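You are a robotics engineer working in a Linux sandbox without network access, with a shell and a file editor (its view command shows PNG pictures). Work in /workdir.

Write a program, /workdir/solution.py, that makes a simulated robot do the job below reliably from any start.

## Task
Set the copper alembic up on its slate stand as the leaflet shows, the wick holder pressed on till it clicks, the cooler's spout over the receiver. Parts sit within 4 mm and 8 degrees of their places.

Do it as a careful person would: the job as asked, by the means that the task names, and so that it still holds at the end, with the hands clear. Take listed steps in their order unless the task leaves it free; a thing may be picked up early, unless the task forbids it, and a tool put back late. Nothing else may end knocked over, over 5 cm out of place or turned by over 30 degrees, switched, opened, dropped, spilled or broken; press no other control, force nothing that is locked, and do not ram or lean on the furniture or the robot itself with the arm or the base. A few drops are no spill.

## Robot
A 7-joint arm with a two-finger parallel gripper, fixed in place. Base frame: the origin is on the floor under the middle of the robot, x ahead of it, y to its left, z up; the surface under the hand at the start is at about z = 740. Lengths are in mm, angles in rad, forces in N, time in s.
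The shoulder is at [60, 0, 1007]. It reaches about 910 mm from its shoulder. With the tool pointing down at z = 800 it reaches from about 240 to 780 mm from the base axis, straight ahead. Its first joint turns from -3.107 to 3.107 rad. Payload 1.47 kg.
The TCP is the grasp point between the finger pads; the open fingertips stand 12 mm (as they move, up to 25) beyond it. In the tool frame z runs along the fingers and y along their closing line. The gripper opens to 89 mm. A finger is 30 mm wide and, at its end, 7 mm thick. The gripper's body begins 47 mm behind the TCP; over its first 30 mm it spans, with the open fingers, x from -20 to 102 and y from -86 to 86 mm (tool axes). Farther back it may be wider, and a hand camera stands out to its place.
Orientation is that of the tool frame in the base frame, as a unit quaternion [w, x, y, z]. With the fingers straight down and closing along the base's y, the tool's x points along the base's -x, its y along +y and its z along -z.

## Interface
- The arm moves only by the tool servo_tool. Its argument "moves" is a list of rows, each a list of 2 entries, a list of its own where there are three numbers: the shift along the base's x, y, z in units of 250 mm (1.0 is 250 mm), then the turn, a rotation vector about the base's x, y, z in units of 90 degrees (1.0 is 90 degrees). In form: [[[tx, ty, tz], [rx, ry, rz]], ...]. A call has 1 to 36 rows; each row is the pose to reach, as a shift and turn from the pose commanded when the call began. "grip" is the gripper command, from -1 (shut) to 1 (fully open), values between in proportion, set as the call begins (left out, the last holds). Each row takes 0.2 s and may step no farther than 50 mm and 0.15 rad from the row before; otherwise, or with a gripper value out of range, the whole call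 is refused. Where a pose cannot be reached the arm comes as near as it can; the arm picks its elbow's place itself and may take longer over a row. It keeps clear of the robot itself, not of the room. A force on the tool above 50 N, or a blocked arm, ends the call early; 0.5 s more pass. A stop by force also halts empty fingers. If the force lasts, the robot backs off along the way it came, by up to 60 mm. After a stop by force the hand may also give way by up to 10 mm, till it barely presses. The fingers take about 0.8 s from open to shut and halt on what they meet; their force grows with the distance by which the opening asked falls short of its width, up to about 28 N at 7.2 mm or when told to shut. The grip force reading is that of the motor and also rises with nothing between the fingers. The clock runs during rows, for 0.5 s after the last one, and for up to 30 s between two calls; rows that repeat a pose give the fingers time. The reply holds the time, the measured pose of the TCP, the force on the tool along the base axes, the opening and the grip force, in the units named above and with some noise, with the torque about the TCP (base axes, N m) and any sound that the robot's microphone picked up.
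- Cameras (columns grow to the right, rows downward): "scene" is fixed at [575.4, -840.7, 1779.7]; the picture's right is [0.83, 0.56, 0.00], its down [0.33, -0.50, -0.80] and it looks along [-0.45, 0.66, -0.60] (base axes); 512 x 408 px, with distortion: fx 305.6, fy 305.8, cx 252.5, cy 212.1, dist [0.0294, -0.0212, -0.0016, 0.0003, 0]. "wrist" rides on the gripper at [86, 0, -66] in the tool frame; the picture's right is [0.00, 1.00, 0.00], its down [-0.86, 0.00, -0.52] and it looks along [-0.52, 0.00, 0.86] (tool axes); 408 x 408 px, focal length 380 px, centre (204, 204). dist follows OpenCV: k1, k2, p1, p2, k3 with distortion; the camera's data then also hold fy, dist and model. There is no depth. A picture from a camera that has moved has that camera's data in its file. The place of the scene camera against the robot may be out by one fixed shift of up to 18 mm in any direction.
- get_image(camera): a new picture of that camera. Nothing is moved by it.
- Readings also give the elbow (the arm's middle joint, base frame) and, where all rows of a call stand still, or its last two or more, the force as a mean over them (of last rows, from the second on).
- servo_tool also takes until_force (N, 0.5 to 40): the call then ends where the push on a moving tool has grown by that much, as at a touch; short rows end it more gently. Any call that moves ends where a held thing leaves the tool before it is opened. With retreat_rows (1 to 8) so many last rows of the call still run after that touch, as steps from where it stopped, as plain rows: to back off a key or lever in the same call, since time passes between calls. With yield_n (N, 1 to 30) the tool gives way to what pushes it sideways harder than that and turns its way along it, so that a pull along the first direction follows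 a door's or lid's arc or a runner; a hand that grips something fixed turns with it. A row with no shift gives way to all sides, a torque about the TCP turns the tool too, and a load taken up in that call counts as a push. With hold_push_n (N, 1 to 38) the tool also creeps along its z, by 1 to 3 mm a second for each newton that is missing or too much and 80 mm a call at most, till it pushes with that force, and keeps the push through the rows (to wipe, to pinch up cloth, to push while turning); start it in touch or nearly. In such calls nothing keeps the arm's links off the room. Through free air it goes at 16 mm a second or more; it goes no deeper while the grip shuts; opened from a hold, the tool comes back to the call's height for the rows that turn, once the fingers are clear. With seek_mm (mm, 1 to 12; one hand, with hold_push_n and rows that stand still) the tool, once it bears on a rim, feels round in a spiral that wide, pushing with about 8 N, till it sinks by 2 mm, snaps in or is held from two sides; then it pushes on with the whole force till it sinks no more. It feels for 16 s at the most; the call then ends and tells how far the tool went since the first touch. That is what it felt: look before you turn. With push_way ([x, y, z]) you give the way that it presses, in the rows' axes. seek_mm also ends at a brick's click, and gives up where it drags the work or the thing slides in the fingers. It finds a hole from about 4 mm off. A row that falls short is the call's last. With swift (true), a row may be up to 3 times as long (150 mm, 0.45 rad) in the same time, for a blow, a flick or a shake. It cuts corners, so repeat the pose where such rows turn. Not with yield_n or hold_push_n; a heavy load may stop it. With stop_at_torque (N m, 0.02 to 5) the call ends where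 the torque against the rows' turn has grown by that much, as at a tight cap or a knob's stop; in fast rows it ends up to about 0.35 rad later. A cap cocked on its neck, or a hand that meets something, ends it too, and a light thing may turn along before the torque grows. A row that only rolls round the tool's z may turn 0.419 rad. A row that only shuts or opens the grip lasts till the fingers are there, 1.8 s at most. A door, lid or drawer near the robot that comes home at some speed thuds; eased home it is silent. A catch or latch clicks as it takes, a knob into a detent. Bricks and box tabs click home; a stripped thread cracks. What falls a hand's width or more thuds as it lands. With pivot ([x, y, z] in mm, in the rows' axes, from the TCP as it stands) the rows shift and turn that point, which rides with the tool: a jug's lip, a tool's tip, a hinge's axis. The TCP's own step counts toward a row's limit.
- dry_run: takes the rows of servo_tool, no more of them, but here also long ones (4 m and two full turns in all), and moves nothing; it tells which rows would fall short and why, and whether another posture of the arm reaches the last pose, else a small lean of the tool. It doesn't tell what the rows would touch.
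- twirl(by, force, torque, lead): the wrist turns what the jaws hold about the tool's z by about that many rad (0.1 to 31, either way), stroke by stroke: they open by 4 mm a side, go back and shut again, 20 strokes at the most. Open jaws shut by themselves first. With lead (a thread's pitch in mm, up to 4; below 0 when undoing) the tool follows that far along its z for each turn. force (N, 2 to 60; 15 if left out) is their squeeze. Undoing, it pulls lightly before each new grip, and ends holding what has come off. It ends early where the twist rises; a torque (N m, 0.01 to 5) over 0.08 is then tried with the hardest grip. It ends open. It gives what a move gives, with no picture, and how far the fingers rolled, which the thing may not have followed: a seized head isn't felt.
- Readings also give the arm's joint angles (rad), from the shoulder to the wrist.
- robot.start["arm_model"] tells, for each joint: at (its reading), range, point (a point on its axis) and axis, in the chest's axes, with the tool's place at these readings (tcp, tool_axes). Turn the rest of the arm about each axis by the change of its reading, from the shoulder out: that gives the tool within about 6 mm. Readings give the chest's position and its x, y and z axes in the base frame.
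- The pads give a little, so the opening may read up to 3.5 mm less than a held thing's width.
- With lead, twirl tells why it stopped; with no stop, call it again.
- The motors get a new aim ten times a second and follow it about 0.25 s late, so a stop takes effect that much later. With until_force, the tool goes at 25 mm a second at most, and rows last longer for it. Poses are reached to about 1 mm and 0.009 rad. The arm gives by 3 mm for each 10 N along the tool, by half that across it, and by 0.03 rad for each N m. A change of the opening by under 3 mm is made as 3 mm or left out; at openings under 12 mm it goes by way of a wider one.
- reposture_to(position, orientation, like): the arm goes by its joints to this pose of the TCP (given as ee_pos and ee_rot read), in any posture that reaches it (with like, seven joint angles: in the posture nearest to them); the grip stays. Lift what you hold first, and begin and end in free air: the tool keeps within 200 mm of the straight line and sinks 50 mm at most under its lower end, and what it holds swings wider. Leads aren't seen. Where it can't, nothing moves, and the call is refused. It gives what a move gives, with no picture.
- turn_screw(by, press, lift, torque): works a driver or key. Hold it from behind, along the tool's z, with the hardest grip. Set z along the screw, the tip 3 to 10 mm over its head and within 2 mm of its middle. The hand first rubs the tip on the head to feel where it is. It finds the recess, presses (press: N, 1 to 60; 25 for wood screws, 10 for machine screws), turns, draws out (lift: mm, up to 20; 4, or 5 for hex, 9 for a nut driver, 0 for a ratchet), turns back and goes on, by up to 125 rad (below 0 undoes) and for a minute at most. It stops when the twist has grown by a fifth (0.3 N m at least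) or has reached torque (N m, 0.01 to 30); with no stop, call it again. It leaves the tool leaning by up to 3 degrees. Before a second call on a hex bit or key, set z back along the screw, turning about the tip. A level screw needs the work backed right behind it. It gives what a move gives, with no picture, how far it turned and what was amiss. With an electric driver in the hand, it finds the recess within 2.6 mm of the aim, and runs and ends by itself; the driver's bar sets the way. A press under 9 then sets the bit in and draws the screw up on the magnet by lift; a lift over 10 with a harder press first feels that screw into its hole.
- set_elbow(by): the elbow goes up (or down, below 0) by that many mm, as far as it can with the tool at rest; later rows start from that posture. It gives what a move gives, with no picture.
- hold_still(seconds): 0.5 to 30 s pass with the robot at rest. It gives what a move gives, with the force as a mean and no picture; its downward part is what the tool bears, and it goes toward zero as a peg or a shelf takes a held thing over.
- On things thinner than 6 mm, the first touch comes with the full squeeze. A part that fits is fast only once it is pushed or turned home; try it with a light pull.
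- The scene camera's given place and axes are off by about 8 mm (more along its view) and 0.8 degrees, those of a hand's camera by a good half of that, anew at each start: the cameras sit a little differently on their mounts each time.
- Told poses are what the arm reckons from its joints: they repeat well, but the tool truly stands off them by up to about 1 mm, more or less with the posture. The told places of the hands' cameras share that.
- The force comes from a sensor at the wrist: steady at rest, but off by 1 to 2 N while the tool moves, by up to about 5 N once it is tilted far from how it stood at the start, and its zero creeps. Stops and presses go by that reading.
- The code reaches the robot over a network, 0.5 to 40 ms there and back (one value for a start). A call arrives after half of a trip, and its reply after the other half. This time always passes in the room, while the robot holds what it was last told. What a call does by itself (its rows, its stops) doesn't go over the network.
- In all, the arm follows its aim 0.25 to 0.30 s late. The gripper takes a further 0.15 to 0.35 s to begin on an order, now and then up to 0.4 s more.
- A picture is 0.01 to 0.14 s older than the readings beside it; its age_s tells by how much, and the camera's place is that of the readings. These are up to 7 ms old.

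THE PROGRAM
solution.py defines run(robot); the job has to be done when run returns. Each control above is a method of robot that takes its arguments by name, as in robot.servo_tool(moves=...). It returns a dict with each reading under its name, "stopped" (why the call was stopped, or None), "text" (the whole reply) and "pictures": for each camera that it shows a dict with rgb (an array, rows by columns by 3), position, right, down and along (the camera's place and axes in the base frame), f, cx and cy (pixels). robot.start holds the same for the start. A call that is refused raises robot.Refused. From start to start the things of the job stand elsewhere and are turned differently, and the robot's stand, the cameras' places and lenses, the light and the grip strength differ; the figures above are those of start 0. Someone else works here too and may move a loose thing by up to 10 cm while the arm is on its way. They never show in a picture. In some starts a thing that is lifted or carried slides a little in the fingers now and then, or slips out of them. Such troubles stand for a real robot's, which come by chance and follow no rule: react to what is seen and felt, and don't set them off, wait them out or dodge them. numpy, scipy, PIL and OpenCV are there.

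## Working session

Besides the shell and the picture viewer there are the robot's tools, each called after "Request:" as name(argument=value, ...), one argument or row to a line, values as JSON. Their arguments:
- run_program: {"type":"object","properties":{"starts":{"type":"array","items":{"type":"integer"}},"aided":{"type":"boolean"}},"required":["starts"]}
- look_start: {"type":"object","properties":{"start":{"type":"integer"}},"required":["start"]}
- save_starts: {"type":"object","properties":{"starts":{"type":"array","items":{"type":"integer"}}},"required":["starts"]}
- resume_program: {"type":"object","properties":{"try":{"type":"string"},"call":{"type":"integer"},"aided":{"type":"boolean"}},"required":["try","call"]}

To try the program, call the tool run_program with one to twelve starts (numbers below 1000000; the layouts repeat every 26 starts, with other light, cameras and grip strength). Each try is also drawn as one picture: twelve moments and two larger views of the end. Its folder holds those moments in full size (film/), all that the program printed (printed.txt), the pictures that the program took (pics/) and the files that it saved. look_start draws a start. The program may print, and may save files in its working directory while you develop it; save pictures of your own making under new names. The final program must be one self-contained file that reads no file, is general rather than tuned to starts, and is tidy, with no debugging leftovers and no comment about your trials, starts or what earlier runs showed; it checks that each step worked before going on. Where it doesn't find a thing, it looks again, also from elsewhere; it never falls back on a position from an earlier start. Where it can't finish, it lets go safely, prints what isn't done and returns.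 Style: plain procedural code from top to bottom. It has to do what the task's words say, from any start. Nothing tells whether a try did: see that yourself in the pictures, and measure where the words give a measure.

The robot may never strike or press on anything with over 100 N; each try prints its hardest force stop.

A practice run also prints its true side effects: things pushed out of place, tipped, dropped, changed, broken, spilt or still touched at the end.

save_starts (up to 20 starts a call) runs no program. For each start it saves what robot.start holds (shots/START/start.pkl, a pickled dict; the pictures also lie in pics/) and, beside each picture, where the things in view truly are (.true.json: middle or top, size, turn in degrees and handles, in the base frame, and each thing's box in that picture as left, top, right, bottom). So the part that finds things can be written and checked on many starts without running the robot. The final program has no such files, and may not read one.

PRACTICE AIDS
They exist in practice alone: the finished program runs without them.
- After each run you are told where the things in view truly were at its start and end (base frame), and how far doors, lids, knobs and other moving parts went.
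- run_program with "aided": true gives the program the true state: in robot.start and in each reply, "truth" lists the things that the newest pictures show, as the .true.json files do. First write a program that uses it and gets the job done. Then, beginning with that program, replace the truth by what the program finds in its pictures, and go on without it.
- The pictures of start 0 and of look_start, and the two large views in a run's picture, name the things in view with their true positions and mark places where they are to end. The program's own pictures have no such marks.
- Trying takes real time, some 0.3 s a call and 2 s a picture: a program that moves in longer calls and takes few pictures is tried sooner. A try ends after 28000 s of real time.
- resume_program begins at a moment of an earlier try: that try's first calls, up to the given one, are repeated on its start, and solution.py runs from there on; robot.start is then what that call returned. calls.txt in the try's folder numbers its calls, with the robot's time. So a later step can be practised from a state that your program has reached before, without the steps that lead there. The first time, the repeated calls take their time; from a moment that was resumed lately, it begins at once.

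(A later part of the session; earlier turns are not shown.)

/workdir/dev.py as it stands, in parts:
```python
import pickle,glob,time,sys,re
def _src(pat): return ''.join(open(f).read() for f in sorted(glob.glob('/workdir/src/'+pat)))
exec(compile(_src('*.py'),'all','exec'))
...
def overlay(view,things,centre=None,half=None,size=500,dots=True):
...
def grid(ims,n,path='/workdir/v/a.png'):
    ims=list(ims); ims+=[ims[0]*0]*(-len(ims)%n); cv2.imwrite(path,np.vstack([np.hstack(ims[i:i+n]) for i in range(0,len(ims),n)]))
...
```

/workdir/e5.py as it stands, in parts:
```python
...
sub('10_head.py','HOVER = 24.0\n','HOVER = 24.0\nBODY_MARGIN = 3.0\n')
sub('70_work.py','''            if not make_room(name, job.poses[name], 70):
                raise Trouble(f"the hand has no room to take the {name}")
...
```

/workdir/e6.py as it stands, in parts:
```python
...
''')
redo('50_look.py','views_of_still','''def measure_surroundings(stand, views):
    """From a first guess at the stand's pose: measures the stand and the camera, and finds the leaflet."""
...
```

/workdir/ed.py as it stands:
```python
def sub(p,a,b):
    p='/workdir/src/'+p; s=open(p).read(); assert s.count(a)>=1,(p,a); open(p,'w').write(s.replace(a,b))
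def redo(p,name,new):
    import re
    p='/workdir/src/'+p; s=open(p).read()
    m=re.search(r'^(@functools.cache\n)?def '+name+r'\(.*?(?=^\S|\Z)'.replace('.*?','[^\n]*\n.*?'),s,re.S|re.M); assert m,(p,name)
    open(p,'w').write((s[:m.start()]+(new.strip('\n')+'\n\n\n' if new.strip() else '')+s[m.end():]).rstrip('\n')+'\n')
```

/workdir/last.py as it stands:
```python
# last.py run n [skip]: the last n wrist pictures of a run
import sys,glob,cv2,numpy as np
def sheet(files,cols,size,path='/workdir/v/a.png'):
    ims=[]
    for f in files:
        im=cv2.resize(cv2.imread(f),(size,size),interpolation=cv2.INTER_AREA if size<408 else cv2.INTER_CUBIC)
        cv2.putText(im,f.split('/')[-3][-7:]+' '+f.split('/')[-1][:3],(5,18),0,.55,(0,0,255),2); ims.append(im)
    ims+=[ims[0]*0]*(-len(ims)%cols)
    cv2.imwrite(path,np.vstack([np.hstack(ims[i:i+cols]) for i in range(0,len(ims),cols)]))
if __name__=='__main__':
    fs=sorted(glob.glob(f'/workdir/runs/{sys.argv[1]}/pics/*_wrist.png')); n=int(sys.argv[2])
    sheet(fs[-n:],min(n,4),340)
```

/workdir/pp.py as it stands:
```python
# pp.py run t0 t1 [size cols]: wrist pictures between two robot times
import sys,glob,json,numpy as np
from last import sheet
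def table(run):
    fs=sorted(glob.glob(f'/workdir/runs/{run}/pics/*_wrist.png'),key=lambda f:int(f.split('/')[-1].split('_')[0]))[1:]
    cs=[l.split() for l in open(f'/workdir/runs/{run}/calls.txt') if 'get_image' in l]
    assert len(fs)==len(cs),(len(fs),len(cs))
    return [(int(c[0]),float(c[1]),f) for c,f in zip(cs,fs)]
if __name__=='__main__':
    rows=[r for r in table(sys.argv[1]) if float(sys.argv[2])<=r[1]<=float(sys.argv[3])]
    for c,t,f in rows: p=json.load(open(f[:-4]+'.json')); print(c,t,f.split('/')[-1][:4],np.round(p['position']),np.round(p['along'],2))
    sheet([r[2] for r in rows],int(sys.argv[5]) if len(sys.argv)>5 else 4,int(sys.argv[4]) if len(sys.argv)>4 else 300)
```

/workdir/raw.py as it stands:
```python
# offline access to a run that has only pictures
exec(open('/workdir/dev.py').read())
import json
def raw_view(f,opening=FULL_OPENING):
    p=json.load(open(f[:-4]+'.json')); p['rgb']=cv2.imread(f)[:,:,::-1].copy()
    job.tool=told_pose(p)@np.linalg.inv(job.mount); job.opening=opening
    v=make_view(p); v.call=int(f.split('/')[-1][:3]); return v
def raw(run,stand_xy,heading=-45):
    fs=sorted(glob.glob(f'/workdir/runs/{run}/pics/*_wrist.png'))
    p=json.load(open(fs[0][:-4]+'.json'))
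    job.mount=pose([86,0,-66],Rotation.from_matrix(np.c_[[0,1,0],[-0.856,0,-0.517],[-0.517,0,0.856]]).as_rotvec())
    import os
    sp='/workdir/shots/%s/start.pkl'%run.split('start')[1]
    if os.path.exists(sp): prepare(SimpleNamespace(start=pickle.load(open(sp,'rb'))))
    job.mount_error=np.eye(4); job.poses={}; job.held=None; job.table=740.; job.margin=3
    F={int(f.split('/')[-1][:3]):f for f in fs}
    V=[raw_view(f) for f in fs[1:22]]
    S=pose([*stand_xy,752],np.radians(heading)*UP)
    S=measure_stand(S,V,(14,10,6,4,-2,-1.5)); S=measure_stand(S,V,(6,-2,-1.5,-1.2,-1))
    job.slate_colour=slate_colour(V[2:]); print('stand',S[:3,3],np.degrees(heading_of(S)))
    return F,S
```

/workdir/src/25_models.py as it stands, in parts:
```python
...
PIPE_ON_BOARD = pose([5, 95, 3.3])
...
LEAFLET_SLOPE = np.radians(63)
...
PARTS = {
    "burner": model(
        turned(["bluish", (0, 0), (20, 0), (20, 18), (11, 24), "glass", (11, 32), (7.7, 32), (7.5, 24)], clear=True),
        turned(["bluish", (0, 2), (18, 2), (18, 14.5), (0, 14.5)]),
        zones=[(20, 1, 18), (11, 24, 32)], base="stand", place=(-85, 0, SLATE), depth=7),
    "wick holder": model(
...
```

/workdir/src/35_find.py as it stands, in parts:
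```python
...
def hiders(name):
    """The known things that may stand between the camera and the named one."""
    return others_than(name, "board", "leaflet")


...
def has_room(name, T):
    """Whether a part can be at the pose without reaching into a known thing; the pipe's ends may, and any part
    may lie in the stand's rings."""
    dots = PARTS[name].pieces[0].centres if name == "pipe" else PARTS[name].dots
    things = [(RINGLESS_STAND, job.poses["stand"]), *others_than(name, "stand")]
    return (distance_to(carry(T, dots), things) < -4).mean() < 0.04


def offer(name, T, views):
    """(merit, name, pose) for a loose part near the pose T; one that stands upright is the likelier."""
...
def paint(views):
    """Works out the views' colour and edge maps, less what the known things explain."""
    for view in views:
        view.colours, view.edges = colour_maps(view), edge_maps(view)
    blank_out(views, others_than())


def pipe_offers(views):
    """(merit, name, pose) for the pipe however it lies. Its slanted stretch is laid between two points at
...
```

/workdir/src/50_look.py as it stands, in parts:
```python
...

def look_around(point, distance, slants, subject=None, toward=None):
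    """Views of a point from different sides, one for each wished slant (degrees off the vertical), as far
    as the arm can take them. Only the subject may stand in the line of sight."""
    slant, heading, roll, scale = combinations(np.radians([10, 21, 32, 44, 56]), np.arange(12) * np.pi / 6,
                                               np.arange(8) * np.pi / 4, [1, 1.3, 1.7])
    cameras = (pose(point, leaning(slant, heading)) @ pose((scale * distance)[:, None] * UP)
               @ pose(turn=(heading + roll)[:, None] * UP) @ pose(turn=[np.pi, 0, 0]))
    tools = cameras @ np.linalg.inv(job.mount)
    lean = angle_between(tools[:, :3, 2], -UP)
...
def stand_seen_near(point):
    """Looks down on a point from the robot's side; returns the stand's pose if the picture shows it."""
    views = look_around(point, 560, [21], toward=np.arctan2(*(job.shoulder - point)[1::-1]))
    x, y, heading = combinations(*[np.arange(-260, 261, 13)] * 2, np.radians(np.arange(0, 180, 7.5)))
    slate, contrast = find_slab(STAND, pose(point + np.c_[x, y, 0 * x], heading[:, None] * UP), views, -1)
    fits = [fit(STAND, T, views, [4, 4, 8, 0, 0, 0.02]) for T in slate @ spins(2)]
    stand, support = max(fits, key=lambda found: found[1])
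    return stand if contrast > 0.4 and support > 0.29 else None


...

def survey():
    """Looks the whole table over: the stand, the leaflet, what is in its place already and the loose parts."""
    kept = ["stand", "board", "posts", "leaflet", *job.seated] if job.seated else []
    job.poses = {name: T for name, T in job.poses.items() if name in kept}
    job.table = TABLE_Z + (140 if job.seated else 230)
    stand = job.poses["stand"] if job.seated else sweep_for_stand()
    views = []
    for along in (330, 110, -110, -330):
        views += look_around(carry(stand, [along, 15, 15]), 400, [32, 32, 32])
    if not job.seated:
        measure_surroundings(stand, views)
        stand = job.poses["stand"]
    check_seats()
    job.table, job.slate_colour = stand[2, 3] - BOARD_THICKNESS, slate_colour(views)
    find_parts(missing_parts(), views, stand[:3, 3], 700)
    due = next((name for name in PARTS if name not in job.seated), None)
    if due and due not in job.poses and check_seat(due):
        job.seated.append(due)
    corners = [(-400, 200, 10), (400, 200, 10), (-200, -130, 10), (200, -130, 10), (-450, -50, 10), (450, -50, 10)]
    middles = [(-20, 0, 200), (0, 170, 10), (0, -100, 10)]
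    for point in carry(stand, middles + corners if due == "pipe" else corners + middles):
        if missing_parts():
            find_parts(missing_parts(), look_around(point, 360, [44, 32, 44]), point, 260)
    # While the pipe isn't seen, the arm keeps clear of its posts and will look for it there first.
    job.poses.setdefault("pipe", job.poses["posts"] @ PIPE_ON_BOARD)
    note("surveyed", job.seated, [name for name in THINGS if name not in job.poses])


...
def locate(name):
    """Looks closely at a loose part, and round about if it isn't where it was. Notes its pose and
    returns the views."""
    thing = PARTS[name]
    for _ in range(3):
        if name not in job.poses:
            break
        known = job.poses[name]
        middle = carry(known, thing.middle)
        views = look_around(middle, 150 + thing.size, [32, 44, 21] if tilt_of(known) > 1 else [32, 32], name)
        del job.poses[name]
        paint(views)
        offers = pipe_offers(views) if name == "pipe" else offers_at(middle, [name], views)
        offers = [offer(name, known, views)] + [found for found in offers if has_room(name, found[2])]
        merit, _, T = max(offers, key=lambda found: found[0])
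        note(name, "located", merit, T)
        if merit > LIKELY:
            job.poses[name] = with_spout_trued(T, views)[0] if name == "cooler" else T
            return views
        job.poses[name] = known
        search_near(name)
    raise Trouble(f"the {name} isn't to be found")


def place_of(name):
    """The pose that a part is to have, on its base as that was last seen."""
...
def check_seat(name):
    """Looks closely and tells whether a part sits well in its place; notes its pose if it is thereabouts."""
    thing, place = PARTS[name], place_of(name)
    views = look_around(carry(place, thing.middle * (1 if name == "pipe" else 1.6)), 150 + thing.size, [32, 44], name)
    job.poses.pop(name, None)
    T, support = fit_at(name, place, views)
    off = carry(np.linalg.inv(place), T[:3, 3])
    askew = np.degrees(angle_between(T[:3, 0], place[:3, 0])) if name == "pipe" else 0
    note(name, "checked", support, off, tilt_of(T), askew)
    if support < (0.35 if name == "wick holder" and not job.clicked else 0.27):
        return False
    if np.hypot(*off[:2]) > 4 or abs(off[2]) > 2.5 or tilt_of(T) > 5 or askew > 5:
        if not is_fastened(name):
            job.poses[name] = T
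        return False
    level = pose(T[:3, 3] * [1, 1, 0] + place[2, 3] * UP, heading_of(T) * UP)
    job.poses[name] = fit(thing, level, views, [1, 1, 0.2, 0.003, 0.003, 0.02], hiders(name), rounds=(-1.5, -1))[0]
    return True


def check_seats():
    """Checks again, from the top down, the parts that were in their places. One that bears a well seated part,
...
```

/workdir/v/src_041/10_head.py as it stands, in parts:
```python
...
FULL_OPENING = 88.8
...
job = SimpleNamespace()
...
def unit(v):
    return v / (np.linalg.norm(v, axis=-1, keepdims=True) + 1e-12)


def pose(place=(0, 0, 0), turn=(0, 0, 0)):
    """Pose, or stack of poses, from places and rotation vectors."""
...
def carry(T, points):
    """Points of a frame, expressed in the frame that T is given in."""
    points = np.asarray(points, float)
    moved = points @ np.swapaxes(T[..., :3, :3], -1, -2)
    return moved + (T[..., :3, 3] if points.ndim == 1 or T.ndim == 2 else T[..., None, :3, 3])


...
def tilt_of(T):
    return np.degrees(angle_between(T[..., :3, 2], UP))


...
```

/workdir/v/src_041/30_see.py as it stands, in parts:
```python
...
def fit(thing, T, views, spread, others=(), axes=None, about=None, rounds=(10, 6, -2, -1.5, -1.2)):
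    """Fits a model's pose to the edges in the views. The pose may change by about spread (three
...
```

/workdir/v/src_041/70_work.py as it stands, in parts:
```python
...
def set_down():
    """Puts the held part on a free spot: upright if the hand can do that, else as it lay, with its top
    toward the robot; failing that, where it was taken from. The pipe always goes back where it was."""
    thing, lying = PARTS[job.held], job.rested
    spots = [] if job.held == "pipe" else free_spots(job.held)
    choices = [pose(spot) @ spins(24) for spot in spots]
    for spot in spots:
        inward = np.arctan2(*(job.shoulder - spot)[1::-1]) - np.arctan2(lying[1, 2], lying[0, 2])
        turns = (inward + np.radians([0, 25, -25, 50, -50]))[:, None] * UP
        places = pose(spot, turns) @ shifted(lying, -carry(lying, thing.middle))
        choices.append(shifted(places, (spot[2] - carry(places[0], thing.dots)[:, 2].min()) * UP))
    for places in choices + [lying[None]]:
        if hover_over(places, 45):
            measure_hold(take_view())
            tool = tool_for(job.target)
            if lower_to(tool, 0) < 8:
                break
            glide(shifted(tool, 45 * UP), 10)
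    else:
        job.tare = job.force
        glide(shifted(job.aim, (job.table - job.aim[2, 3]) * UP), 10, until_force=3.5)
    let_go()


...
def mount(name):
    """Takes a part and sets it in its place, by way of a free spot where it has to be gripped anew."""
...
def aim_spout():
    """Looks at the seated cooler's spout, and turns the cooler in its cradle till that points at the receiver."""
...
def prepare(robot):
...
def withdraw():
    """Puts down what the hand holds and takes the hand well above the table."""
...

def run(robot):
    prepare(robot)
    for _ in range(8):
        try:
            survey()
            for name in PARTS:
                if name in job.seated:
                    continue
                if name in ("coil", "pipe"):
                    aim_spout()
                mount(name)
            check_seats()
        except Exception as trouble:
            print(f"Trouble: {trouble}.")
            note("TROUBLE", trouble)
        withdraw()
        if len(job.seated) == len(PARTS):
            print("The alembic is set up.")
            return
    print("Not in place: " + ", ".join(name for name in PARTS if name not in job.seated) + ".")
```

View /workdir/v/a.png

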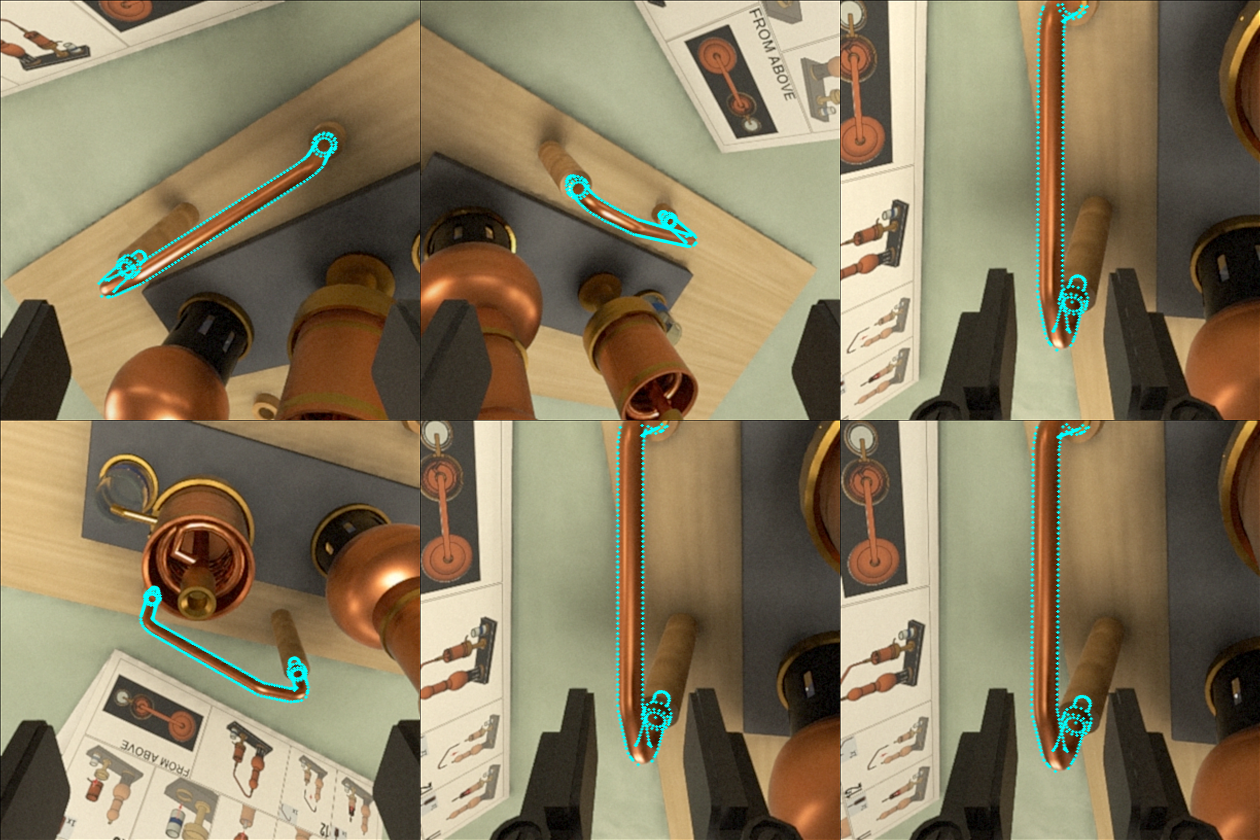

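```bash
cd /workdir; cat > t25.py <<'P'
exec(open('/workdir/raw.py').read())
from pp import table
run='041_start74'; F,S=raw(run,(580,382)); R={c:f for c,t,f in table(run)}
for n in PARTS:
    if n!='pipe': job.poses[n]=place_of(n)
N=job.poses['posts']@PIPE_ON_BOARD; name='pipe'; thing=PARTS[name]
known=N; ims=[]
for pair,c in [((480,482),486),((499,501),506),((516,518),522),((533,535),539)]:
    V=[raw_view(R[k]) for k in pair]; job.poses.pop('pipe',None); paint(V)
    O=[offer(name,known,V)]+[o for o in pipe_offers(V) if has_room(name,o[2])]
    print(pair,[('%.2f'%o[0],carry(np.linalg.inv(N),o[2][:3,3]).round(1).tolist(),round(float(tilt_of(o[2])),1)) for o in sorted(O,key=lambda o:-o[0])[:3]], 'known %.2f'%O[0][0])
    T=max(O,key=lambda o:o[0])[2]; view=raw_view(R[c],27)
    lean = 0.03 if tilt_of(T) > 0.5 else 0
    spread = np.array([1.5, 1.5, 1, lean, lean, 0.02])
    T = fit(thing, T, V + [view], spread, hiders(name), axes=T[:3, :3], rounds=(-2, -1.5, -1))[0]
    T1,support = fit(thing, T, [view], spread / 2, hiders(name), axes=T[:3, :3], rounds=(-2, -1.5))
    T2,elsewhere = fit(thing, T, [view], [8, 8, 0, 0, 0, 0], hiders(name), rounds=(36, 14, 5, -2, -1.5))
    print('   ',carry(np.linalg.inv(N),T[:3,3]),'tilt %.1f support %.2f elsewhere %.2f'%(tilt_of(T),support,elsewhere),carry(np.linalg.inv(T),T2[:3,3]), 'nominal %.2f'%fit(thing,N,[view],spread/2,hiders(name),axes=N[:3,:3],rounds=(-2,-1.5))[1])
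    ims.append(overlay(view,[(thing,T)],size=600))
grid(ims[:2],2)
P
OMP_NUM_THREADS=1 timeout 570 python3 t25.py; grep -h "pipe before the grip" runs/03[69]_*/notes.txt | cut -c1-90
```

```text
stand [580.74 382.83 752.77] -45.09571090499704
(480, 482) [('0.91', [-0.8, 5.4, -7.4], 4.1), ('0.87', [0.9, -0.1, -1.7], 0.2), ('0.69', [12.4, -7.8, -7.3], 16.7)] known 0.87
    [-0.29  5.38 -7.53] tilt 4.1 support 0.25 elsewhere 0.39 [-0.27  3.16 -0.23] nominal 0.37
(499, 501) [('0.88', [0.7, -0.7, -2.0], 0.2), ('0.87', [0.2, 0.2, -5.1], 1.2), ('0.87', [0.1, 0.7, -5.9], 1.6)] known 0.88
    [ 0.76 -0.4  -0.98] tilt 0.2 support 0.38 elsewhere 0.38 [-0.5   0.27  0.  ] nominal 0.38
(516, 518) [('0.93', [2.2, 4.0, -8.3], 3.4), ('0.91', [3.5, 6.4, -9.7], 5.2), ('0.88', [1.3, -0.2, -1.0], 0.3)] known 0.88
    [ 2.    3.6  -8.24] tilt 3.1 support 0.23 elsewhere 0.32 [-12.26   5.61  -0.26] nominal 0.40
(533, 535) [('0.92', [0.3, 5.2, -7.7], 4.2), ('0.86', [1.5, 0.2, -2.3], 0.6), ('0.71', [8.2, -9.2, -9.0], 12.0)] known 0.86
    [ 0.06  4.62 -7.54] tilt 3.8 support 0.25 elsewhere 0.38 [-1.07  4.15 -0.28] nominal 0.40
347 73s pipe before the grip 0.41 0.41 <[545.0 409.7 755.5] t0.2>
375 80s pipe before the grip 0.43 0.41 <[544.8 481.5 755.5] t0.5>
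511 92s pipe before the grip 0.43 0.43 <[544.0 482.3 753.9] t0.4>
361 80s pipe before the grip 0.40 0.40 <[509.7 445.7 755.0] t0.3>
423 93s pipe before the grip 0.38 0.38 <[509.1 516.1 752.2] t0.4>
366 85s pipe before the grip 0.40 0.40 <[579.3 374.8 755.2] t0.2>
346 73s pipe before the grip 0.40 0.40 <[651.2 445.4 754.9] t0.2>
350 77s pipe before the grip 0.39 0.39 <[650.9 375.5 755.2] t0.5>
386 83s pipe before the grip 0.36 0.36 <[614.7 411.1 753.6] t0.3>
340 73s pipe before the grip 0.40 0.40 <[579.1 375.4 754.6] t0.0>
381 88s pipe before the grip 0.42 0.42 <[438.7 445.1 755.6] t0.1>
402 86s pipe before the grip 0.40 0.40 <[474.8 480.9 753.8] t0.1>
329 73s pipe before the grip 0.41 0.41 <[650.7 375.5 755.0] t0.4>
442 87s pipe before the grip 0.42 0.42 <[615.5 411.0 755.5] t0.4>
557 121s pipe before the grip 0.39 0.39 <[543.7 409.2 753.7] t0.2>
423 87s pipe before the grip 0.40 0.41 <[543.5 339.5 754.5] t0.2>
464 90s pipe before the grip 0.39 0.40 <[544.5 411.7 753.5] t0.7>
```

```bash
cd /workdir; sed -i 's/\[((480,482),486),((499,501),506),((516,518),522),((533,535),539)\]/[((480,482,490),486),((499,501,509),506),((516,518,525),522),((533,535,542),539)]/' t25.py; OMP_NUM_THREADS=1 timeout 570 python3 t25.py
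python3 - <<'P'
exec(open('ed.py').read())
sub('50_look.py','''        views = look_around(middle, 150 + thing.size, [32, 44, 21] if tilt_of(known) > 1 else [32, 32], name)
''','''        slants = [32, 44, 21] if tilt_of(known) > 1 or name == "pipe" else [32, 32]
        views = look_around(middle, 150 + thing.size, slants, name)
''')
sub('50_look.py','''    views = look_around(carry(place, thing.middle * (1 if name == "pipe" else 1.6)), 150 + thing.size, [32, 44], name)
''','''    aim, slants = (thing.middle, [32, 44, 32]) if name == "pipe" else (1.6 * thing.middle, [32, 44])
    views = look_around(carry(place, aim), 150 + thing.size, slants, name)
''')
P
cat > t26.py <<'P'
exec(open('/workdir/raw.py').read())
def note(*a): pass
for run,xy in (('041_start74',(580,382)),('041_start67',(438,382))):
    F,S=raw(run,xy)
    for n in PARTS:
        if n!='pipe': job.poses[n]=place_of(n)
    job.poses['pipe']=N=job.poses['posts']@PIPE_ON_BOARD
    job.poses['leaflet']=S@pose([0,230,-12])@pose(turn=[LEAFLET_SLOPE,0,0]); job.opening=FULL_OPENING
    cams=[]
    def travel(goal,q): job.q=q; cams.append(goal@job.mount); return True
    def take_view(): return 1
    for P,sl in ((N,[32,44,21]),(place_of('pipe'),[32,44,32])):
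        job.poses['pipe']=P; cams.clear(); m=carry(P,PARTS['pipe'].middle); look_around(m,150+PARTS['pipe'].size,sl,'pipe')
        print([unit((c[:3,3]-m)@S[:3,:3]).round(2).tolist() for c in cams])
P
OMP_NUM_THREADS=1 timeout 570 python3 t26.py
```

```text
stand [580.74 382.83 752.77] -45.09571090499704
(480, 482, 490) [('0.93', [0.2, -0.1, -0.4], 0.1), ('0.93', [0.1, -0.2, -0.4], 0.1), ('0.93', [0.0, -0.2, -0.6], 0.1)] known 0.93
    [ 0.34 -0.22 -0.88] tilt 0.1 support 0.38 elsewhere 0.38 [ 0.24 -0.05 -0.  ] nominal 0.38
(499, 501, 509) [('0.93', [0.4, -0.7, -0.8], 0.3), ('0.88', [0.5, -0.9, -0.7], 0.4), ('0.88', [0.5, -0.9, -0.7], 0.4)] known 0.93
    [ 0.44 -0.61 -0.76] tilt 0.3 support 0.38 elsewhere 0.38 [-0.14  0.13  0.  ] nominal 0.38
(516, 518, 525) [('0.92', [0.6, -0.1, -0.5], 0.3), ('0.92', [0.7, -0.1, -0.6], 0.3), ('0.92', [0.6, -0.1, -0.6], 0.3)] known 0.92
    [ 0.45 -0.17 -0.79] tilt 0.3 support 0.39 elsewhere 0.39 [-0.28  0.12  0.  ] nominal 0.39
(533, 535, 542) [('0.90', [0.9, -0.4, -0.2], 0.3), ('0.90', [-0.0, 0.3, -0.4], 0.4), ('0.86', [-0.1, 1.4, -0.2], 1.0)] known 0.90
    [ 0.79 -0.48 -0.51] tilt 0.3 support 0.40 elsewhere 0.40 [-0.57  0.22  0.  ] nominal 0.40
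stand [580.74 382.83 752.77] -45.09571090499704
[[0.51, 0.14, 0.85], [-0.67, 0.18, 0.72], [-0.05, 0.17, 0.98]]
[[-0.51, 0.14, 0.85], [0.18, -0.67, 0.72], [0.51, 0.14, 0.85]]
stand [437.49 382.25 752.68] -44.979077013661914
[[-0.51, -0.14, 0.85], [0.67, 0.18, 0.72], [-0.09, 0.35, 0.93]]
[[-0.14, 0.51, 0.85], [0.67, -0.18, 0.72], [-0.37, -0.37, 0.85]]
```

```bash
cd /workdir; python3 - <<'P'
exec(open('ed.py').read())
sub('50_look.py','''        slants = [32, 44, 21] if tilt_of(known) > 1 or name == "pipe" else [32, 32]
        views = look_around(middle, 150 + thing.size, slants, name)
''','''        views = look_around(middle, 150 + thing.size, [32, 44, 21] if tilt_of(known) > 1 else [32, 32], name)
        if name == "pipe":
            # Views along the pipe don't tell how far off it is; this one looks across it, past the alembic.
            views += look_around(middle, 320, [32], toward=toward_robot(middle))
''')
sub('50_look.py','toward=np.arctan2(*(job.shoulder - point)[1::-1]))','toward=toward_robot(point))')
sub('70_work.py','inward = np.arctan2(*(job.shoulder - spot)[1::-1]) -','inward = toward_robot(spot) -')
sub('50_look.py','def look_around(','''def toward_robot(point):
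    """The compass direction in which the robot stands, seen from the point."""
    return np.arctan2(*(job.shoulder - point)[1::-1])


def look_around(''')
P
sed -i 's/^        print(\[unit/        if P is N: cams.clear(); look_around(m,150+PARTS["pipe"].size,[32,32],"pipe"); look_around(m,320,[32],toward=toward_robot(m))\n&/' t26.py; OMP_NUM_THREADS=1 timeout 570 python3 t26.py; cat testfind.py; ls v/*.pkl
```

```text
stand [580.74 382.83 752.77] -45.09571090499704
[[0.51, 0.14, 0.85], [-0.51, 0.14, 0.85], [0.14, -0.51, 0.85]]
[[-0.14, -0.51, 0.85], [0.67, 0.18, 0.72], [-0.38, 0.37, 0.85]]
stand [437.49 382.25 752.68] -44.979077013661914
[[-0.14, 0.51, 0.85], [0.37, -0.37, 0.85], [0.14, -0.51, 0.85]]
[[0.37, -0.37, 0.85], [-0.67, -0.18, 0.72], [0.14, 0.51, 0.85]]
exec(open('/workdir/dev.py').read())
GT=pickle.load(open('v/gt.pkl','rb'))
_o=offers_at; LOG=[]
def offers_at(spot,names,views):
    r=_o(spot,names,views); LOG.extend(r); return r
for run,g in GT.items():
    if sys.argv[1:] and run.split('start')[1] not in sys.argv[1:]: continue
    V,T=load(run); job.mount_error=g['me']; remask(V); S=g['stand']; job.table=S[2,3]-12
    job.poses={'stand':S,'board':S,'posts':S,'pipe':g['pipe'],'leaflet':g['leaflet']}
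    W=[v for v in V if v.name in('sweep','survey')]
    P=carry(S,np.stack(combinations(np.arange(-130,131,10),[-45,45],[SLATE]),1))
    job.slate_colour=np.median(np.concatenate([sample(v.rgb,project(v,P)[0])[sample(v.open,project(v,P)[0])>0] for v in V if v.name=='stand']),0)
    t=time.time(); LOG.clear(); find_parts([n for n in PARTS if n!='pipe'],W,S[:3,3],700); print(run,round(time.time()-t,1),'s',len(LOG),'fits')
    for n,m in PARTS.items():
        if n=='pipe' or (n=='herb insert' and '21' in run): continue
        err=lambda X:(np.linalg.norm(carry(X,m.middle)-carry(g[n],m.middle)),np.degrees(angle_between(X[:3,2],g[n][:3,2])))
        good=[round(me,2) for me,k,X in LOG if k==n and err(X)[0]<5 and err(X)[1]<10]
        bad=sorted([(round(me,2),*np.round(err(X)).tolist()) for me,k,X in LOG if k==n and not(err(X)[0]<5 and err(X)[1]<10)])[-2:]
        X=job.poses.get(n)
        if X is None or err(X)[0]>4 or err(X)[1]>6 or max(good,default=0)<.75 or (bad and bad[-1][0]>max(good)-.08): print('   %12s'%n,'tilt %3d'%tilt_of(g[n]),'MISSING' if X is None else np.round(err(X),1),'good',float(max(good,default=0)),'bad',[[float(x) for x in b] for b in bad], '' if n!='cooler' or X is None else np.degrees(angle_between(X[:3,0],g[n][:3,0])).round())
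v/colours.pkl
v/gt.pkl
v/holds.pkl
v/me.pkl
v/me_007.pkl
v/sweep.pkl
```

```bash
cd /workdir; python3 - <<'P'
exec(open('ed.py').read())
sub('50_look.py','if due and due not in job.poses and check_seat(due):','if due and may_be_in_place(due) and check_seat(due):')
sub('50_look.py','def survey():','''def may_be_in_place(name):
    """Whether a part is seen about where it belongs, or nowhere."""
    return name not in job.poses or np.linalg.norm((job.poses[name] - place_of(name))[:3, 3]) < 4


def survey():''')
redo('70_work.py','run','''
def run(robot):
    prepare(robot)
    most_seated, fruitless = 0, 0
    while fruitless < 7:
        try:
            survey()
            for name in PARTS:
                if name in job.seated:
                    continue
                if name in ("coil", "pipe"):
                    aim_spout()
                mount(name)
            check_seats()
        except Exception as trouble:
            print(f"Trouble: {trouble}.")
            note("TROUBLE", trouble)
        withdraw()
        if len(job.seated) == len(PARTS):
            print("The alembic is set up.")
            return
        fruitless = 0 if len(job.seated) > most_seated else fruitless + 1
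        most_seated = max(most_seated, len(job.seated))
    print("Not in place: " + ", ".join(name for name in PARTS if name not in job.seated) + ".")
''')
P
export OMP_NUM_THREADS=1; sed "s#/workdir/dev.py#/workdir/v/dev_old.py#" testfind.py > v/testfind_old.py; sed "s#/workdir/src/#/workdir/v/src_041/#" dev.py > v/dev_old.py; (timeout 560 python3 v/testfind_old.py > v/tf_old.txt 2>&1 &); timeout 560 python3 testfind.py > v/tf_new.txt 2>&1; sleep 8; diff <(sed 's/ [0-9.]* s / /' v/tf_old.txt) <(sed 's/ [0-9.]* s / /' v/tf_new.txt); wc -l v/tf_*.txt; grep -c MISSING v/tf_*.txt; tail -5 v/tf_new.txt
```

```text
  19 v/tf_new.txt
  19 v/tf_old.txt
  38 total
v/tf_new.txt:0
v/tf_old.txt:0
    wick holder tilt   0 [1.7 0. ] good 0.95 bad [[0.87, 2.0, 13.0], [0.88, 2.0, 11.0]] 
    herb insert tilt  35 [2.  0.5] good 0.94 bad [[0.86, 301.0, 36.0], [0.9, 301.0, 35.0]] 
       receiver tilt  91 [1.5 2.1] good 0.85 bad [[0.63, 443.0, 91.0], [0.82, 3.0, 178.0]] 
010_start13 12.3 s 108 fits
           dome tilt 119 [2.7 0.5] good 1.02 bad [[0.9, 4.0, 36.0], [0.99, 2.0, 25.0]] 
```

```bash
cd /workdir; python3 final.py; cp solution.py v/sol_042.py; rm -rf v/src_042; cp -r src v/src_042; grep -n "open(\|pickle\|truth\|note(" solution.py; diff v/sol_041.py solution.py | grep -c '^[<>]'
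```

```text
unused top: set()
job attrs never read: set()
2046 lines; longest 120
48
```

Request:
run_program(
  starts=[86,87,88,89,90,91,92,93,94,95,96,97],
)

```text
start 86: the program ran to its end; ended at 647 s after 416 calls; force stops 0; side effects: none; picture: runs/043_start86/film.png
truly, at the start (base frame, mm): glass spirit burner middle [354.0, 298.0, 768.0], turned -107.0 degrees; slotted iron stove middle [172.0, 448.0, 784.0], turned 169.0 degrees; round copper boiler middle [139.0, 596.0, 793.0], turned 70.0 degrees; copper herb column middle [249.0, 533.0, 781.0], turned -33.0 degrees; packed herb insert middle [375.0, 608.0, 778.0], turned 168.0 degrees; copper onion dome middle [307.0, 654.0, 785.0], turned -142.0 degrees; blue banded receiver middle [496.0, 188.0, 777.0], turned 67.0 degrees; spouted copper cooler middle [657.0, 300.0, 789.0], turned -50.0 degrees; copper cooling coil middle [642.0, 84.0, 764.0], turned -141.0 degrees; swan neck pipe middle [474.0, 481.0, 817.0], turned -45.0 degrees; brass wick holder middle [276.0, 380.0, 763.0], turned -150.0 degrees; slate alembic stand middle [403.0, 417.0, 801.0], turned -45.0 degrees; alembic parts board middle [396.0, 410.0, 789.0], turned -45.0 degrees
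truly, at the end (base frame, mm): slotted iron stove middle [342.0, 477.0, 802.0], turned 155.0 degrees; round copper boiler middle [342.0, 478.0, 869.0], turned 40.0 degrees; copper herb column middle [342.0, 478.0, 929.0], turned -48.0 degrees; copper onion dome middle [343.0, 478.0, 982.0], turned -158.0 degrees; blue banded receiver middle [477.0, 343.0, 795.0], turned -174.0 degrees; spouted copper cooler middle [445.0, 375.0, 874.0], turned -45.0 degrees; copper cooling coil middle [434.0, 386.0, 893.0], turned -15.0 degrees; swan neck pipe middle [389.0, 432.0, 994.0], turned -45.0 degrees
The alembic is set up.

start 87: the program ran to its end; ended at 770 s after 480 calls; force stops 0; side effects: none; picture: runs/043_start87/film.png
truly, at the start (base frame, mm): glass spirit burner middle [439.0, 243.0, 768.0], turned 75.0 degrees; slotted iron stove middle [333.0, 373.0, 784.0], turned 110.0 degrees; round copper boiler middle [398.0, 552.0, 793.0], turned -71.0 degrees; copper herb column middle [541.0, 203.0, 781.0], turned 83.0 degrees; packed herb insert middle [579.0, 490.0, 778.0], turned -155.0 degrees; copper onion dome middle [254.0, 428.0, 785.0], turned -58.0 degrees; blue banded receiver middle [672.0, 85.0, 777.0], turned -145.0 degrees; spouted copper cooler middle [816.0, 209.0, 789.0], turned -110.0 degrees; copper cooling coil middle [767.0, 87.0, 804.0], turned -135.0 degrees; swan neck pipe middle [650.0, 375.0, 817.0], turned -45.0 degrees; brass wick holder middle [427.0, 439.0, 763.0], turned -180.0 degrees
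truly, at the end (base frame, mm): slotted iron stove middle [520.0, 372.0, 802.0], turned 110.0 degrees; round copper boiler middle [520.0, 372.0, 869.0], turned -85.0 degrees; copper herb column middle [520.0, 372.0, 929.0], turned 97.0 degrees; copper onion dome middle [520.0, 372.0, 982.0], turned -81.0 degrees; blue banded receiver middle [654.0, 237.0, 795.0], turned -71.0 degrees; spouted copper cooler middle [623.0, 269.0, 874.0], turned -45.0 degrees; copper cooling coil middle [612.0, 279.0, 893.0], turned -120.0 degrees; swan neck pipe middle [566.0, 326.0, 994.0], turned -45.0 degrees
Trouble: the pipe slipped out of the fingers.
The alembic is set up.

start 88: the program ran to its end; ended at 1099 s after 679 calls; force stops 0; side effects: none; picture: runs/043_start88/film.png
truly, at the start (base frame, mm): glass spirit burner middle [344.0, 291.0, 768.0], turned 133.0 degrees; slotted iron stove middle [261.0, 410.0, 784.0], turned -45.0 degrees; round copper boiler middle [256.0, 561.0, 793.0], turned -104.0 degrees; copper herb column middle [143.0, 436.0, 774.0], turned -102.0 degrees; packed herb insert middle [484.0, 513.0, 778.0], turned 168.0 degrees; copper onion dome middle [236.0, 749.0, 763.0], turned -155.0 degrees; blue banded receiver middle [382.0, 246.0, 777.0], turned -138.0 degrees; spouted copper cooler middle [698.0, 254.0, 789.0], turned -53.0 degrees; copper cooling coil middle [657.0, 12.0, 792.0], turned -164.0 degrees; swan neck pipe middle [544.0, 410.0, 817.0], turned -45.0 degrees; brass wick holder middle [423.0, 553.0, 763.0], turned -91.0 degrees; slate alembic stand middle [474.0, 347.0, 801.0], turned -45.0 degrees; alembic parts board middle [467.0, 340.0, 789.0], turned -45.0 degrees
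truly, at the end (base frame, mm): slotted iron stove middle [413.0, 406.0, 802.0], turned -60.0 degrees; round copper boiler middle [413.0, 407.0, 869.0], turned -134.0 degrees; copper herb column middle [413.0, 407.0, 929.0], turned 75.0 degrees; copper onion dome middle [413.0, 406.0, 982.0], turned 78.0 degrees; blue banded receiver middle [548.0, 273.0, 795.0], turned 27.0 degrees; spouted copper cooler middle [515.0, 304.0, 874.0], turned -45.0 degrees; copper cooling coil middle [505.0, 315.0, 893.0], turned -134.0 degrees; swan neck pipe middle [459.0, 360.0, 994.0], turned -45.0 degrees
Trouble: the burner can't be brought into its place.
Trouble: the burner slipped out of the fingers.
The alembic is set up.

start 89: the program ran to its end; ended at 662 s after 413 calls; force stops 0; side effects: none; picture: runs/043_start89/film.png
truly, at the start (base frame, mm): glass spirit burner middle [463.0, 197.0, 763.0], turned 21.0 degrees; slotted iron stove middle [332.0, 410.0, 784.0], turned -45.0 degrees; round copper boiler middle [232.0, 467.0, 793.0], turned -65.0 degrees; copper herb column middle [322.0, 562.0, 781.0], turned 42.0 degrees; packed herb insert middle [512.0, 508.0, 778.0], turned -128.0 degrees; copper onion dome middle [384.0, 599.0, 785.0], turned -45.0 degrees; blue banded receiver middle [610.0, 114.0, 777.0], turned -28.0 degrees; spouted copper cooler middle [667.0, 16.0, 789.0], turned -128.0 degrees; copper cooling coil middle [745.0, 149.0, 804.0], turned 133.0 degrees; swan neck pipe middle [615.0, 410.0, 817.0], turned -45.0 degrees; brass wick holder middle [420.0, 646.0, 763.0], turned 170.0 degrees
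truly, at the end (base frame, mm): slotted iron stove middle [484.0, 407.0, 802.0], turned -45.0 degrees; round copper boiler middle [485.0, 406.0, 869.0], turned -95.0 degrees; copper herb column middle [485.0, 406.0, 929.0], turned 27.0 degrees; copper onion dome middle [484.0, 406.0, 982.0], turned -60.0 degrees; blue banded receiver middle [619.0, 272.0, 795.0], turned 76.0 degrees; spouted copper cooler middle [587.0, 304.0, 874.0], turned -45.0 degrees; copper cooling coil middle [576.0, 315.0, 893.0], turned 148.0 degrees; swan neck pipe middle [530.0, 360.0, 994.0], turned -44.0 degrees
The alembic is set up.

start 90: the program ran to its end; ended at 667 s after 429 calls; force stops 0; side effects: none; picture: runs/043_start90/film.png
truly, at the start (base frame, mm): glass spirit burner middle [575.0, 213.0, 768.0], turned -85.0 degrees; slotted iron stove middle [254.0, 470.0, 784.0], turned -124.0 degrees; round copper boiler middle [196.0, 553.0, 793.0], turned -45.0 degrees; copper herb column middle [369.0, 246.0, 781.0], turned 149.0 degrees; packed herb insert middle [110.0, 530.0, 778.0], turned -139.0 degrees; copper onion dome middle [333.0, 659.0, 785.0], turned -36.0 degrees; blue banded receiver middle [448.0, 91.0, 757.0], turned 45.0 degrees; spouted copper cooler middle [626.0, 265.0, 789.0], turned -45.0 degrees; copper cooling coil middle [623.0, 91.0, 804.0], turned 68.0 degrees; swan neck pipe middle [509.0, 446.0, 817.0], turned -45.0 degrees
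truly, at the end (base frame, mm): slotted iron stove middle [378.0, 442.0, 802.0], turned -139.0 degrees; round copper boiler middle [378.0, 442.0, 869.0], turned -75.0 degrees; copper herb column middle [379.0, 442.0, 929.0], turned 164.0 degrees; copper onion dome middle [379.0, 443.0, 982.0], turned -51.0 degrees; blue banded receiver middle [512.0, 307.0, 795.0], turned 138.0 degrees; spouted copper cooler middle [481.0, 340.0, 874.0], turned -45.0 degrees; copper cooling coil middle [471.0, 351.0, 893.0], turned 97.0 degrees; swan neck pipe middle [425.0, 397.0, 994.0], turned -45.0 degrees
The alembic is set up.

start 91: the program ran to its end; ended at 682 s after 417 calls; force stops 0; side effects: none; picture: runs/043_start91/film.png
truly, at the start (base frame, mm): glass spirit burner middle [386.0, 135.0, 764.0], turned 27.0 degrees; slotted iron stove middle [190.0, 349.0, 784.0], turned 50.0 degrees; round copper boiler middle [194.0, 508.0, 793.0], turned -118.0 degrees; copper herb column middle [262.0, 429.0, 781.0], turned -132.0 degrees; packed herb insert middle [404.0, 525.0, 778.0], turned 41.0 degrees; copper onion dome middle [394.0, 765.0, 763.0], turned 128.0 degrees; blue banded receiver middle [300.0, 260.0, 777.0], turned -60.0 degrees; spouted copper cooler middle [614.0, 175.0, 789.0], turned 164.0 degrees; copper cooling coil middle [684.0, 111.0, 804.0], turned 49.0 degrees; swan neck pipe middle [509.0, 375.0, 817.0], turned -45.0 degrees; slate alembic stand middle [438.0, 311.0, 801.0], turned -45.0 degrees; alembic parts board middle [431.0, 304.0, 789.0], turned -45.0 degrees; alembic leaflet middle [612.0, 579.0, 873.0], turned -42.0 degrees
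truly, at the end (base frame, mm): slotted iron stove middle [378.0, 371.0, 802.0], turned 35.0 degrees; round copper boiler middle [378.0, 372.0, 869.0], turned -148.0 degrees; copper herb column middle [379.0, 372.0, 929.0], turned -147.0 degrees; copper onion dome middle [379.0, 371.0, 982.0], turned -90.0 degrees; blue banded receiver middle [513.0, 237.0, 795.0], turned 105.0 degrees; spouted copper cooler middle [482.0, 269.0, 874.0], turned -45.0 degrees; copper cooling coil middle [472.0, 280.0, 893.0], turned 79.0 degrees; swan neck pipe middle [426.0, 325.0, 994.0], turned -44.0 degrees
The alembic is set up.

start 92: the program ran to its end; ended at 644 s after 417 calls; force stops 0; side effects: none; picture: runs/043_start92/film.png
truly, at the start (base frame, mm): glass spirit burner middle [566.0, 165.0, 768.0], turned 91.0 degrees; slotted iron stove middle [193.0, 459.0, 784.0], turned -101.0 degrees; round copper boiler middle [104.0, 644.0, 780.0], turned -85.0 degrees; copper herb column middle [384.0, 265.0, 781.0], turned -38.0 degrees; packed herb insert middle [375.0, 619.0, 778.0], turned 89.0 degrees; copper onion dome middle [255.0, 664.0, 785.0], turned 18.0 degrees; blue banded receiver middle [552.0, 74.0, 777.0], turned 31.0 degrees; spouted copper cooler middle [458.0, 198.0, 789.0], turned 56.0 degrees; copper cooling coil middle [651.0, 64.0, 792.0], turned -108.0 degrees; swan neck pipe middle [509.0, 445.0, 817.0], turned -45.0 degrees; brass wick holder middle [255.0, 530.0, 763.0], turned 164.0 degrees; slate alembic stand middle [438.0, 382.0, 801.0], turned -45.0 degrees; alembic parts board middle [431.0, 375.0, 789.0], turned -45.0 degrees
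truly, at the end (base frame, mm): slotted iron stove middle [378.0, 441.0, 802.0], turned -116.0 degrees; round copper boiler middle [378.0, 441.0, 869.0], turned -24.0 degrees; copper herb column middle [377.0, 442.0, 929.0], turned -24.0 degrees; copper onion dome middle [377.0, 441.0, 982.0], turned 4.0 degrees; blue banded receiver middle [513.0, 308.0, 795.0], turned 166.0 degrees; spouted copper cooler middle [481.0, 339.0, 874.0], turned -45.0 degrees; copper cooling coil middle [471.0, 350.0, 893.0], turned -78.0 degrees; swan neck pipe middle [423.0, 396.0, 994.0], turned -44.0 degrees
The alembic is set up.

start 93: the program ran to its end; ended at 673 s after 428 calls; force stops 0; side effects: none; picture: runs/043_start93/film.png
truly, at the start (base frame, mm): glass spirit burner middle [374.0, 261.0, 768.0], turned -68.0 degrees; slotted iron stove middle [205.0, 381.0, 780.0], turned -119.0 degrees; round copper boiler middle [141.0, 555.0, 793.0], turned 121.0 degrees; copper herb column middle [323.0, 602.0, 781.0], turned 71.0 degrees; packed herb insert middle [255.0, 326.0, 771.0], turned 122.0 degrees; copper onion dome middle [267.0, 689.0, 785.0], turned -60.0 degrees; blue banded receiver middle [541.0, 131.0, 777.0], turned -94.0 degrees; spouted copper cooler middle [696.0, 295.0, 789.0], turned 16.0 degrees; copper cooling coil middle [727.0, 81.0, 764.0], turned 42.0 degrees; swan neck pipe middle [509.0, 445.0, 817.0], turned -45.0 degrees; brass wick holder middle [246.0, 457.0, 763.0], turned -61.0 degrees
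truly, at the end (base frame, mm): slotted iron stove middle [378.0, 442.0, 802.0], turned -105.0 degrees; round copper boiler middle [378.0, 442.0, 869.0], turned 91.0 degrees; copper herb column middle [378.0, 442.0, 929.0], turned 56.0 degrees; copper onion dome middle [377.0, 443.0, 982.0], turned -89.0 degrees; blue banded receiver middle [513.0, 308.0, 795.0], turned 27.0 degrees; spouted copper cooler middle [481.0, 340.0, 874.0], turned -45.0 degrees; copper cooling coil middle [470.0, 352.0, 893.0], turned 29.0 degrees; swan neck pipe middle [423.0, 398.0, 994.0], turned -45.0 degrees
The alembic is set up.

start 94: the program ran to its end; ended at 620 s after 399 calls; force stops 0; side effects: none; picture: runs/043_start94/film.png
truly, at the start (base frame, mm): glass spirit burner middle [397.0, 270.0, 768.0], turned 122.0 degrees; slotted iron stove middle [281.0, 662.0, 779.0], turned -134.0 degrees; round copper boiler middle [232.0, 518.0, 793.0], turned -45.0 degrees; copper herb column middle [467.0, 517.0, 781.0], turned -108.0 degrees; packed herb insert middle [314.0, 455.0, 778.0], turned 11.0 degrees; blue banded receiver middle [562.0, 50.0, 777.0], turned 46.0 degrees; spouted copper cooler middle [645.0, 161.0, 789.0], turned 0.0 degrees; copper cooling coil middle [727.0, 70.0, 796.0], turned -109.0 degrees; swan neck pipe middle [544.0, 410.0, 817.0], turned -45.0 degrees
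truly, at the end (base frame, mm): slotted iron stove middle [413.0, 406.0, 802.0], turned -179.0 degrees; round copper boiler middle [412.0, 406.0, 869.0], turned -60.0 degrees; copper herb column middle [413.0, 407.0, 929.0], turned -123.0 degrees; copper onion dome middle [413.0, 407.0, 982.0], turned 36.0 degrees; blue banded receiver middle [548.0, 273.0, 795.0], turned -179.0 degrees; spouted copper cooler middle [516.0, 304.0, 874.0], turned -45.0 degrees; copper cooling coil middle [505.0, 315.0, 893.0], turned -33.0 degrees; swan neck pipe middle [459.0, 362.0, 994.0], turned -45.0 degrees
The alembic is set up.

start 95: the program ran to its end; ended at 670 s after 427 calls; force stops 0; side effects: none; picture: runs/043_start95/film.png
truly, at the start (base frame, mm): glass spirit burner middle [377.0, 318.0, 768.0], turned -87.0 degrees; slotted iron stove middle [381.0, 593.0, 784.0], turned -126.0 degrees; round copper boiler middle [191.0, 545.0, 793.0], turned -63.0 degrees; copper herb column middle [314.0, 530.0, 781.0], turned 37.0 degrees; packed herb insert middle [273.0, 594.0, 778.0], turned 113.0 degrees; copper onion dome middle [327.0, 699.0, 785.0], turned 109.0 degrees; blue banded receiver middle [618.0, 197.0, 777.0], turned 89.0 degrees; spouted copper cooler middle [713.0, 302.0, 789.0], turned -94.0 degrees; copper cooling coil middle [736.0, 97.0, 764.0], turned -44.0 degrees; swan neck pipe middle [544.0, 481.0, 817.0], turned -45.0 degrees; brass wick holder middle [518.0, 168.0, 763.0], turned 50.0 degrees; slate alembic stand middle [474.0, 417.0, 801.0], turned -45.0 degrees; alembic parts board middle [467.0, 410.0, 789.0], turned -45.0 degrees
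truly, at the end (base frame, mm): slotted iron stove middle [414.0, 477.0, 802.0], turned -141.0 degrees; round copper boiler middle [414.0, 478.0, 869.0], turned -93.0 degrees; copper herb column middle [415.0, 478.0, 929.0], turned 22.0 degrees; copper onion dome middle [415.0, 478.0, 982.0], turned 95.0 degrees; blue banded receiver middle [548.0, 343.0, 795.0], turned 148.0 degrees; spouted copper cooler middle [517.0, 375.0, 874.0], turned -45.0 degrees; copper cooling coil middle [506.0, 386.0, 893.0], turned -75.0 degrees; swan neck pipe middle [461.0, 432.0, 994.0], turned -46.0 degrees
The alembic is set up.

start 96: the program ran to its end; ended at 623 s after 402 calls; force stops 0; side effects: none; picture: runs/043_start96/film.png
truly, at the start (base frame, mm): glass spirit burner middle [312.0, 280.0, 764.0], turned -52.0 degrees; slotted iron stove middle [116.0, 499.0, 784.0], turned 79.0 degrees; round copper boiler middle [211.0, 440.0, 793.0], turned -44.0 degrees; copper herb column middle [323.0, 209.0, 763.0], turned 141.0 degrees; packed herb insert middle [396.0, 594.0, 778.0], turned 80.0 degrees; copper onion dome middle [217.0, 575.0, 785.0], turned 134.0 degrees; blue banded receiver middle [469.0, 204.0, 777.0], turned -9.0 degrees; spouted copper cooler middle [631.0, 248.0, 789.0], turned -132.0 degrees; copper cooling coil middle [692.0, 115.0, 792.0], turned 41.0 degrees; swan neck pipe middle [509.0, 445.0, 817.0], turned -45.0 degrees; brass wick holder middle [273.0, 363.0, 763.0], turned 9.0 degrees
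truly, at the end (base frame, mm): slotted iron stove middle [378.0, 441.0, 802.0], turned 49.0 degrees; round copper boiler middle [377.0, 441.0, 869.0], turned -59.0 degrees; copper herb column middle [378.0, 442.0, 929.0], turned 63.0 degrees; copper onion dome middle [378.0, 442.0, 982.0], turned 119.0 degrees; blue banded receiver middle [513.0, 307.0, 795.0], turned -8.0 degrees; spouted copper cooler middle [481.0, 340.0, 874.0], turned -45.0 degrees; copper cooling coil middle [470.0, 351.0, 893.0], turned 72.0 degrees; swan neck pipe middle [424.0, 396.0, 994.0], turned -45.0 degrees
The alembic is set up.

start 97: the program ran to its end; ended at 623 s after 402 calls; force stops 0; side effects: none; picture: runs/043_start97/film.png
truly, at the start (base frame, mm): glass spirit burner middle [119.0, 565.0, 768.0], turned 99.0 degrees; slotted iron stove middle [226.0, 516.0, 784.0], turned -45.0 degrees; round copper boiler middle [204.0, 634.0, 793.0], turned -19.0 degrees; copper herb column middle [306.0, 588.0, 781.0], turned 146.0 degrees; packed herb insert middle [254.0, 399.0, 771.0], turned -13.0 degrees; copper onion dome middle [292.0, 766.0, 785.0], turned 73.0 degrees; blue banded receiver middle [557.0, 133.0, 777.0], turned 112.0 degrees; spouted copper cooler middle [640.0, 353.0, 789.0], turned -75.0 degrees; copper cooling coil middle [638.0, 207.0, 804.0], turned -11.0 degrees; swan neck pipe middle [509.0, 516.0, 817.0], turned -45.0 degrees; brass wick holder middle [352.0, 409.0, 763.0], turned -15.0 degrees; slate alembic stand middle [438.0, 453.0, 801.0], turned -45.0 degrees; alembic parts board middle [431.0, 446.0, 789.0], turned -45.0 degrees; alembic leaflet middle [583.0, 671.0, 873.0], turned -47.0 degrees
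truly, at the end (base frame, mm): slotted iron stove middle [378.0, 513.0, 802.0], turned -60.0 degrees; round copper boiler middle [379.0, 512.0, 869.0], turned -34.0 degrees; copper herb column middle [379.0, 512.0, 929.0], turned 131.0 degrees; copper onion dome middle [379.0, 512.0, 982.0], turned 64.0 degrees; blue banded receiver middle [513.0, 379.0, 795.0], turned -129.0 degrees; spouted copper cooler middle [481.0, 410.0, 874.0], turned -45.0 degrees; copper cooling coil middle [472.0, 421.0, 893.0], turned 19.0 degrees; swan neck pipe middle [425.0, 467.0, 994.0], turned -44.0 degrees
The alembic is set up.
```

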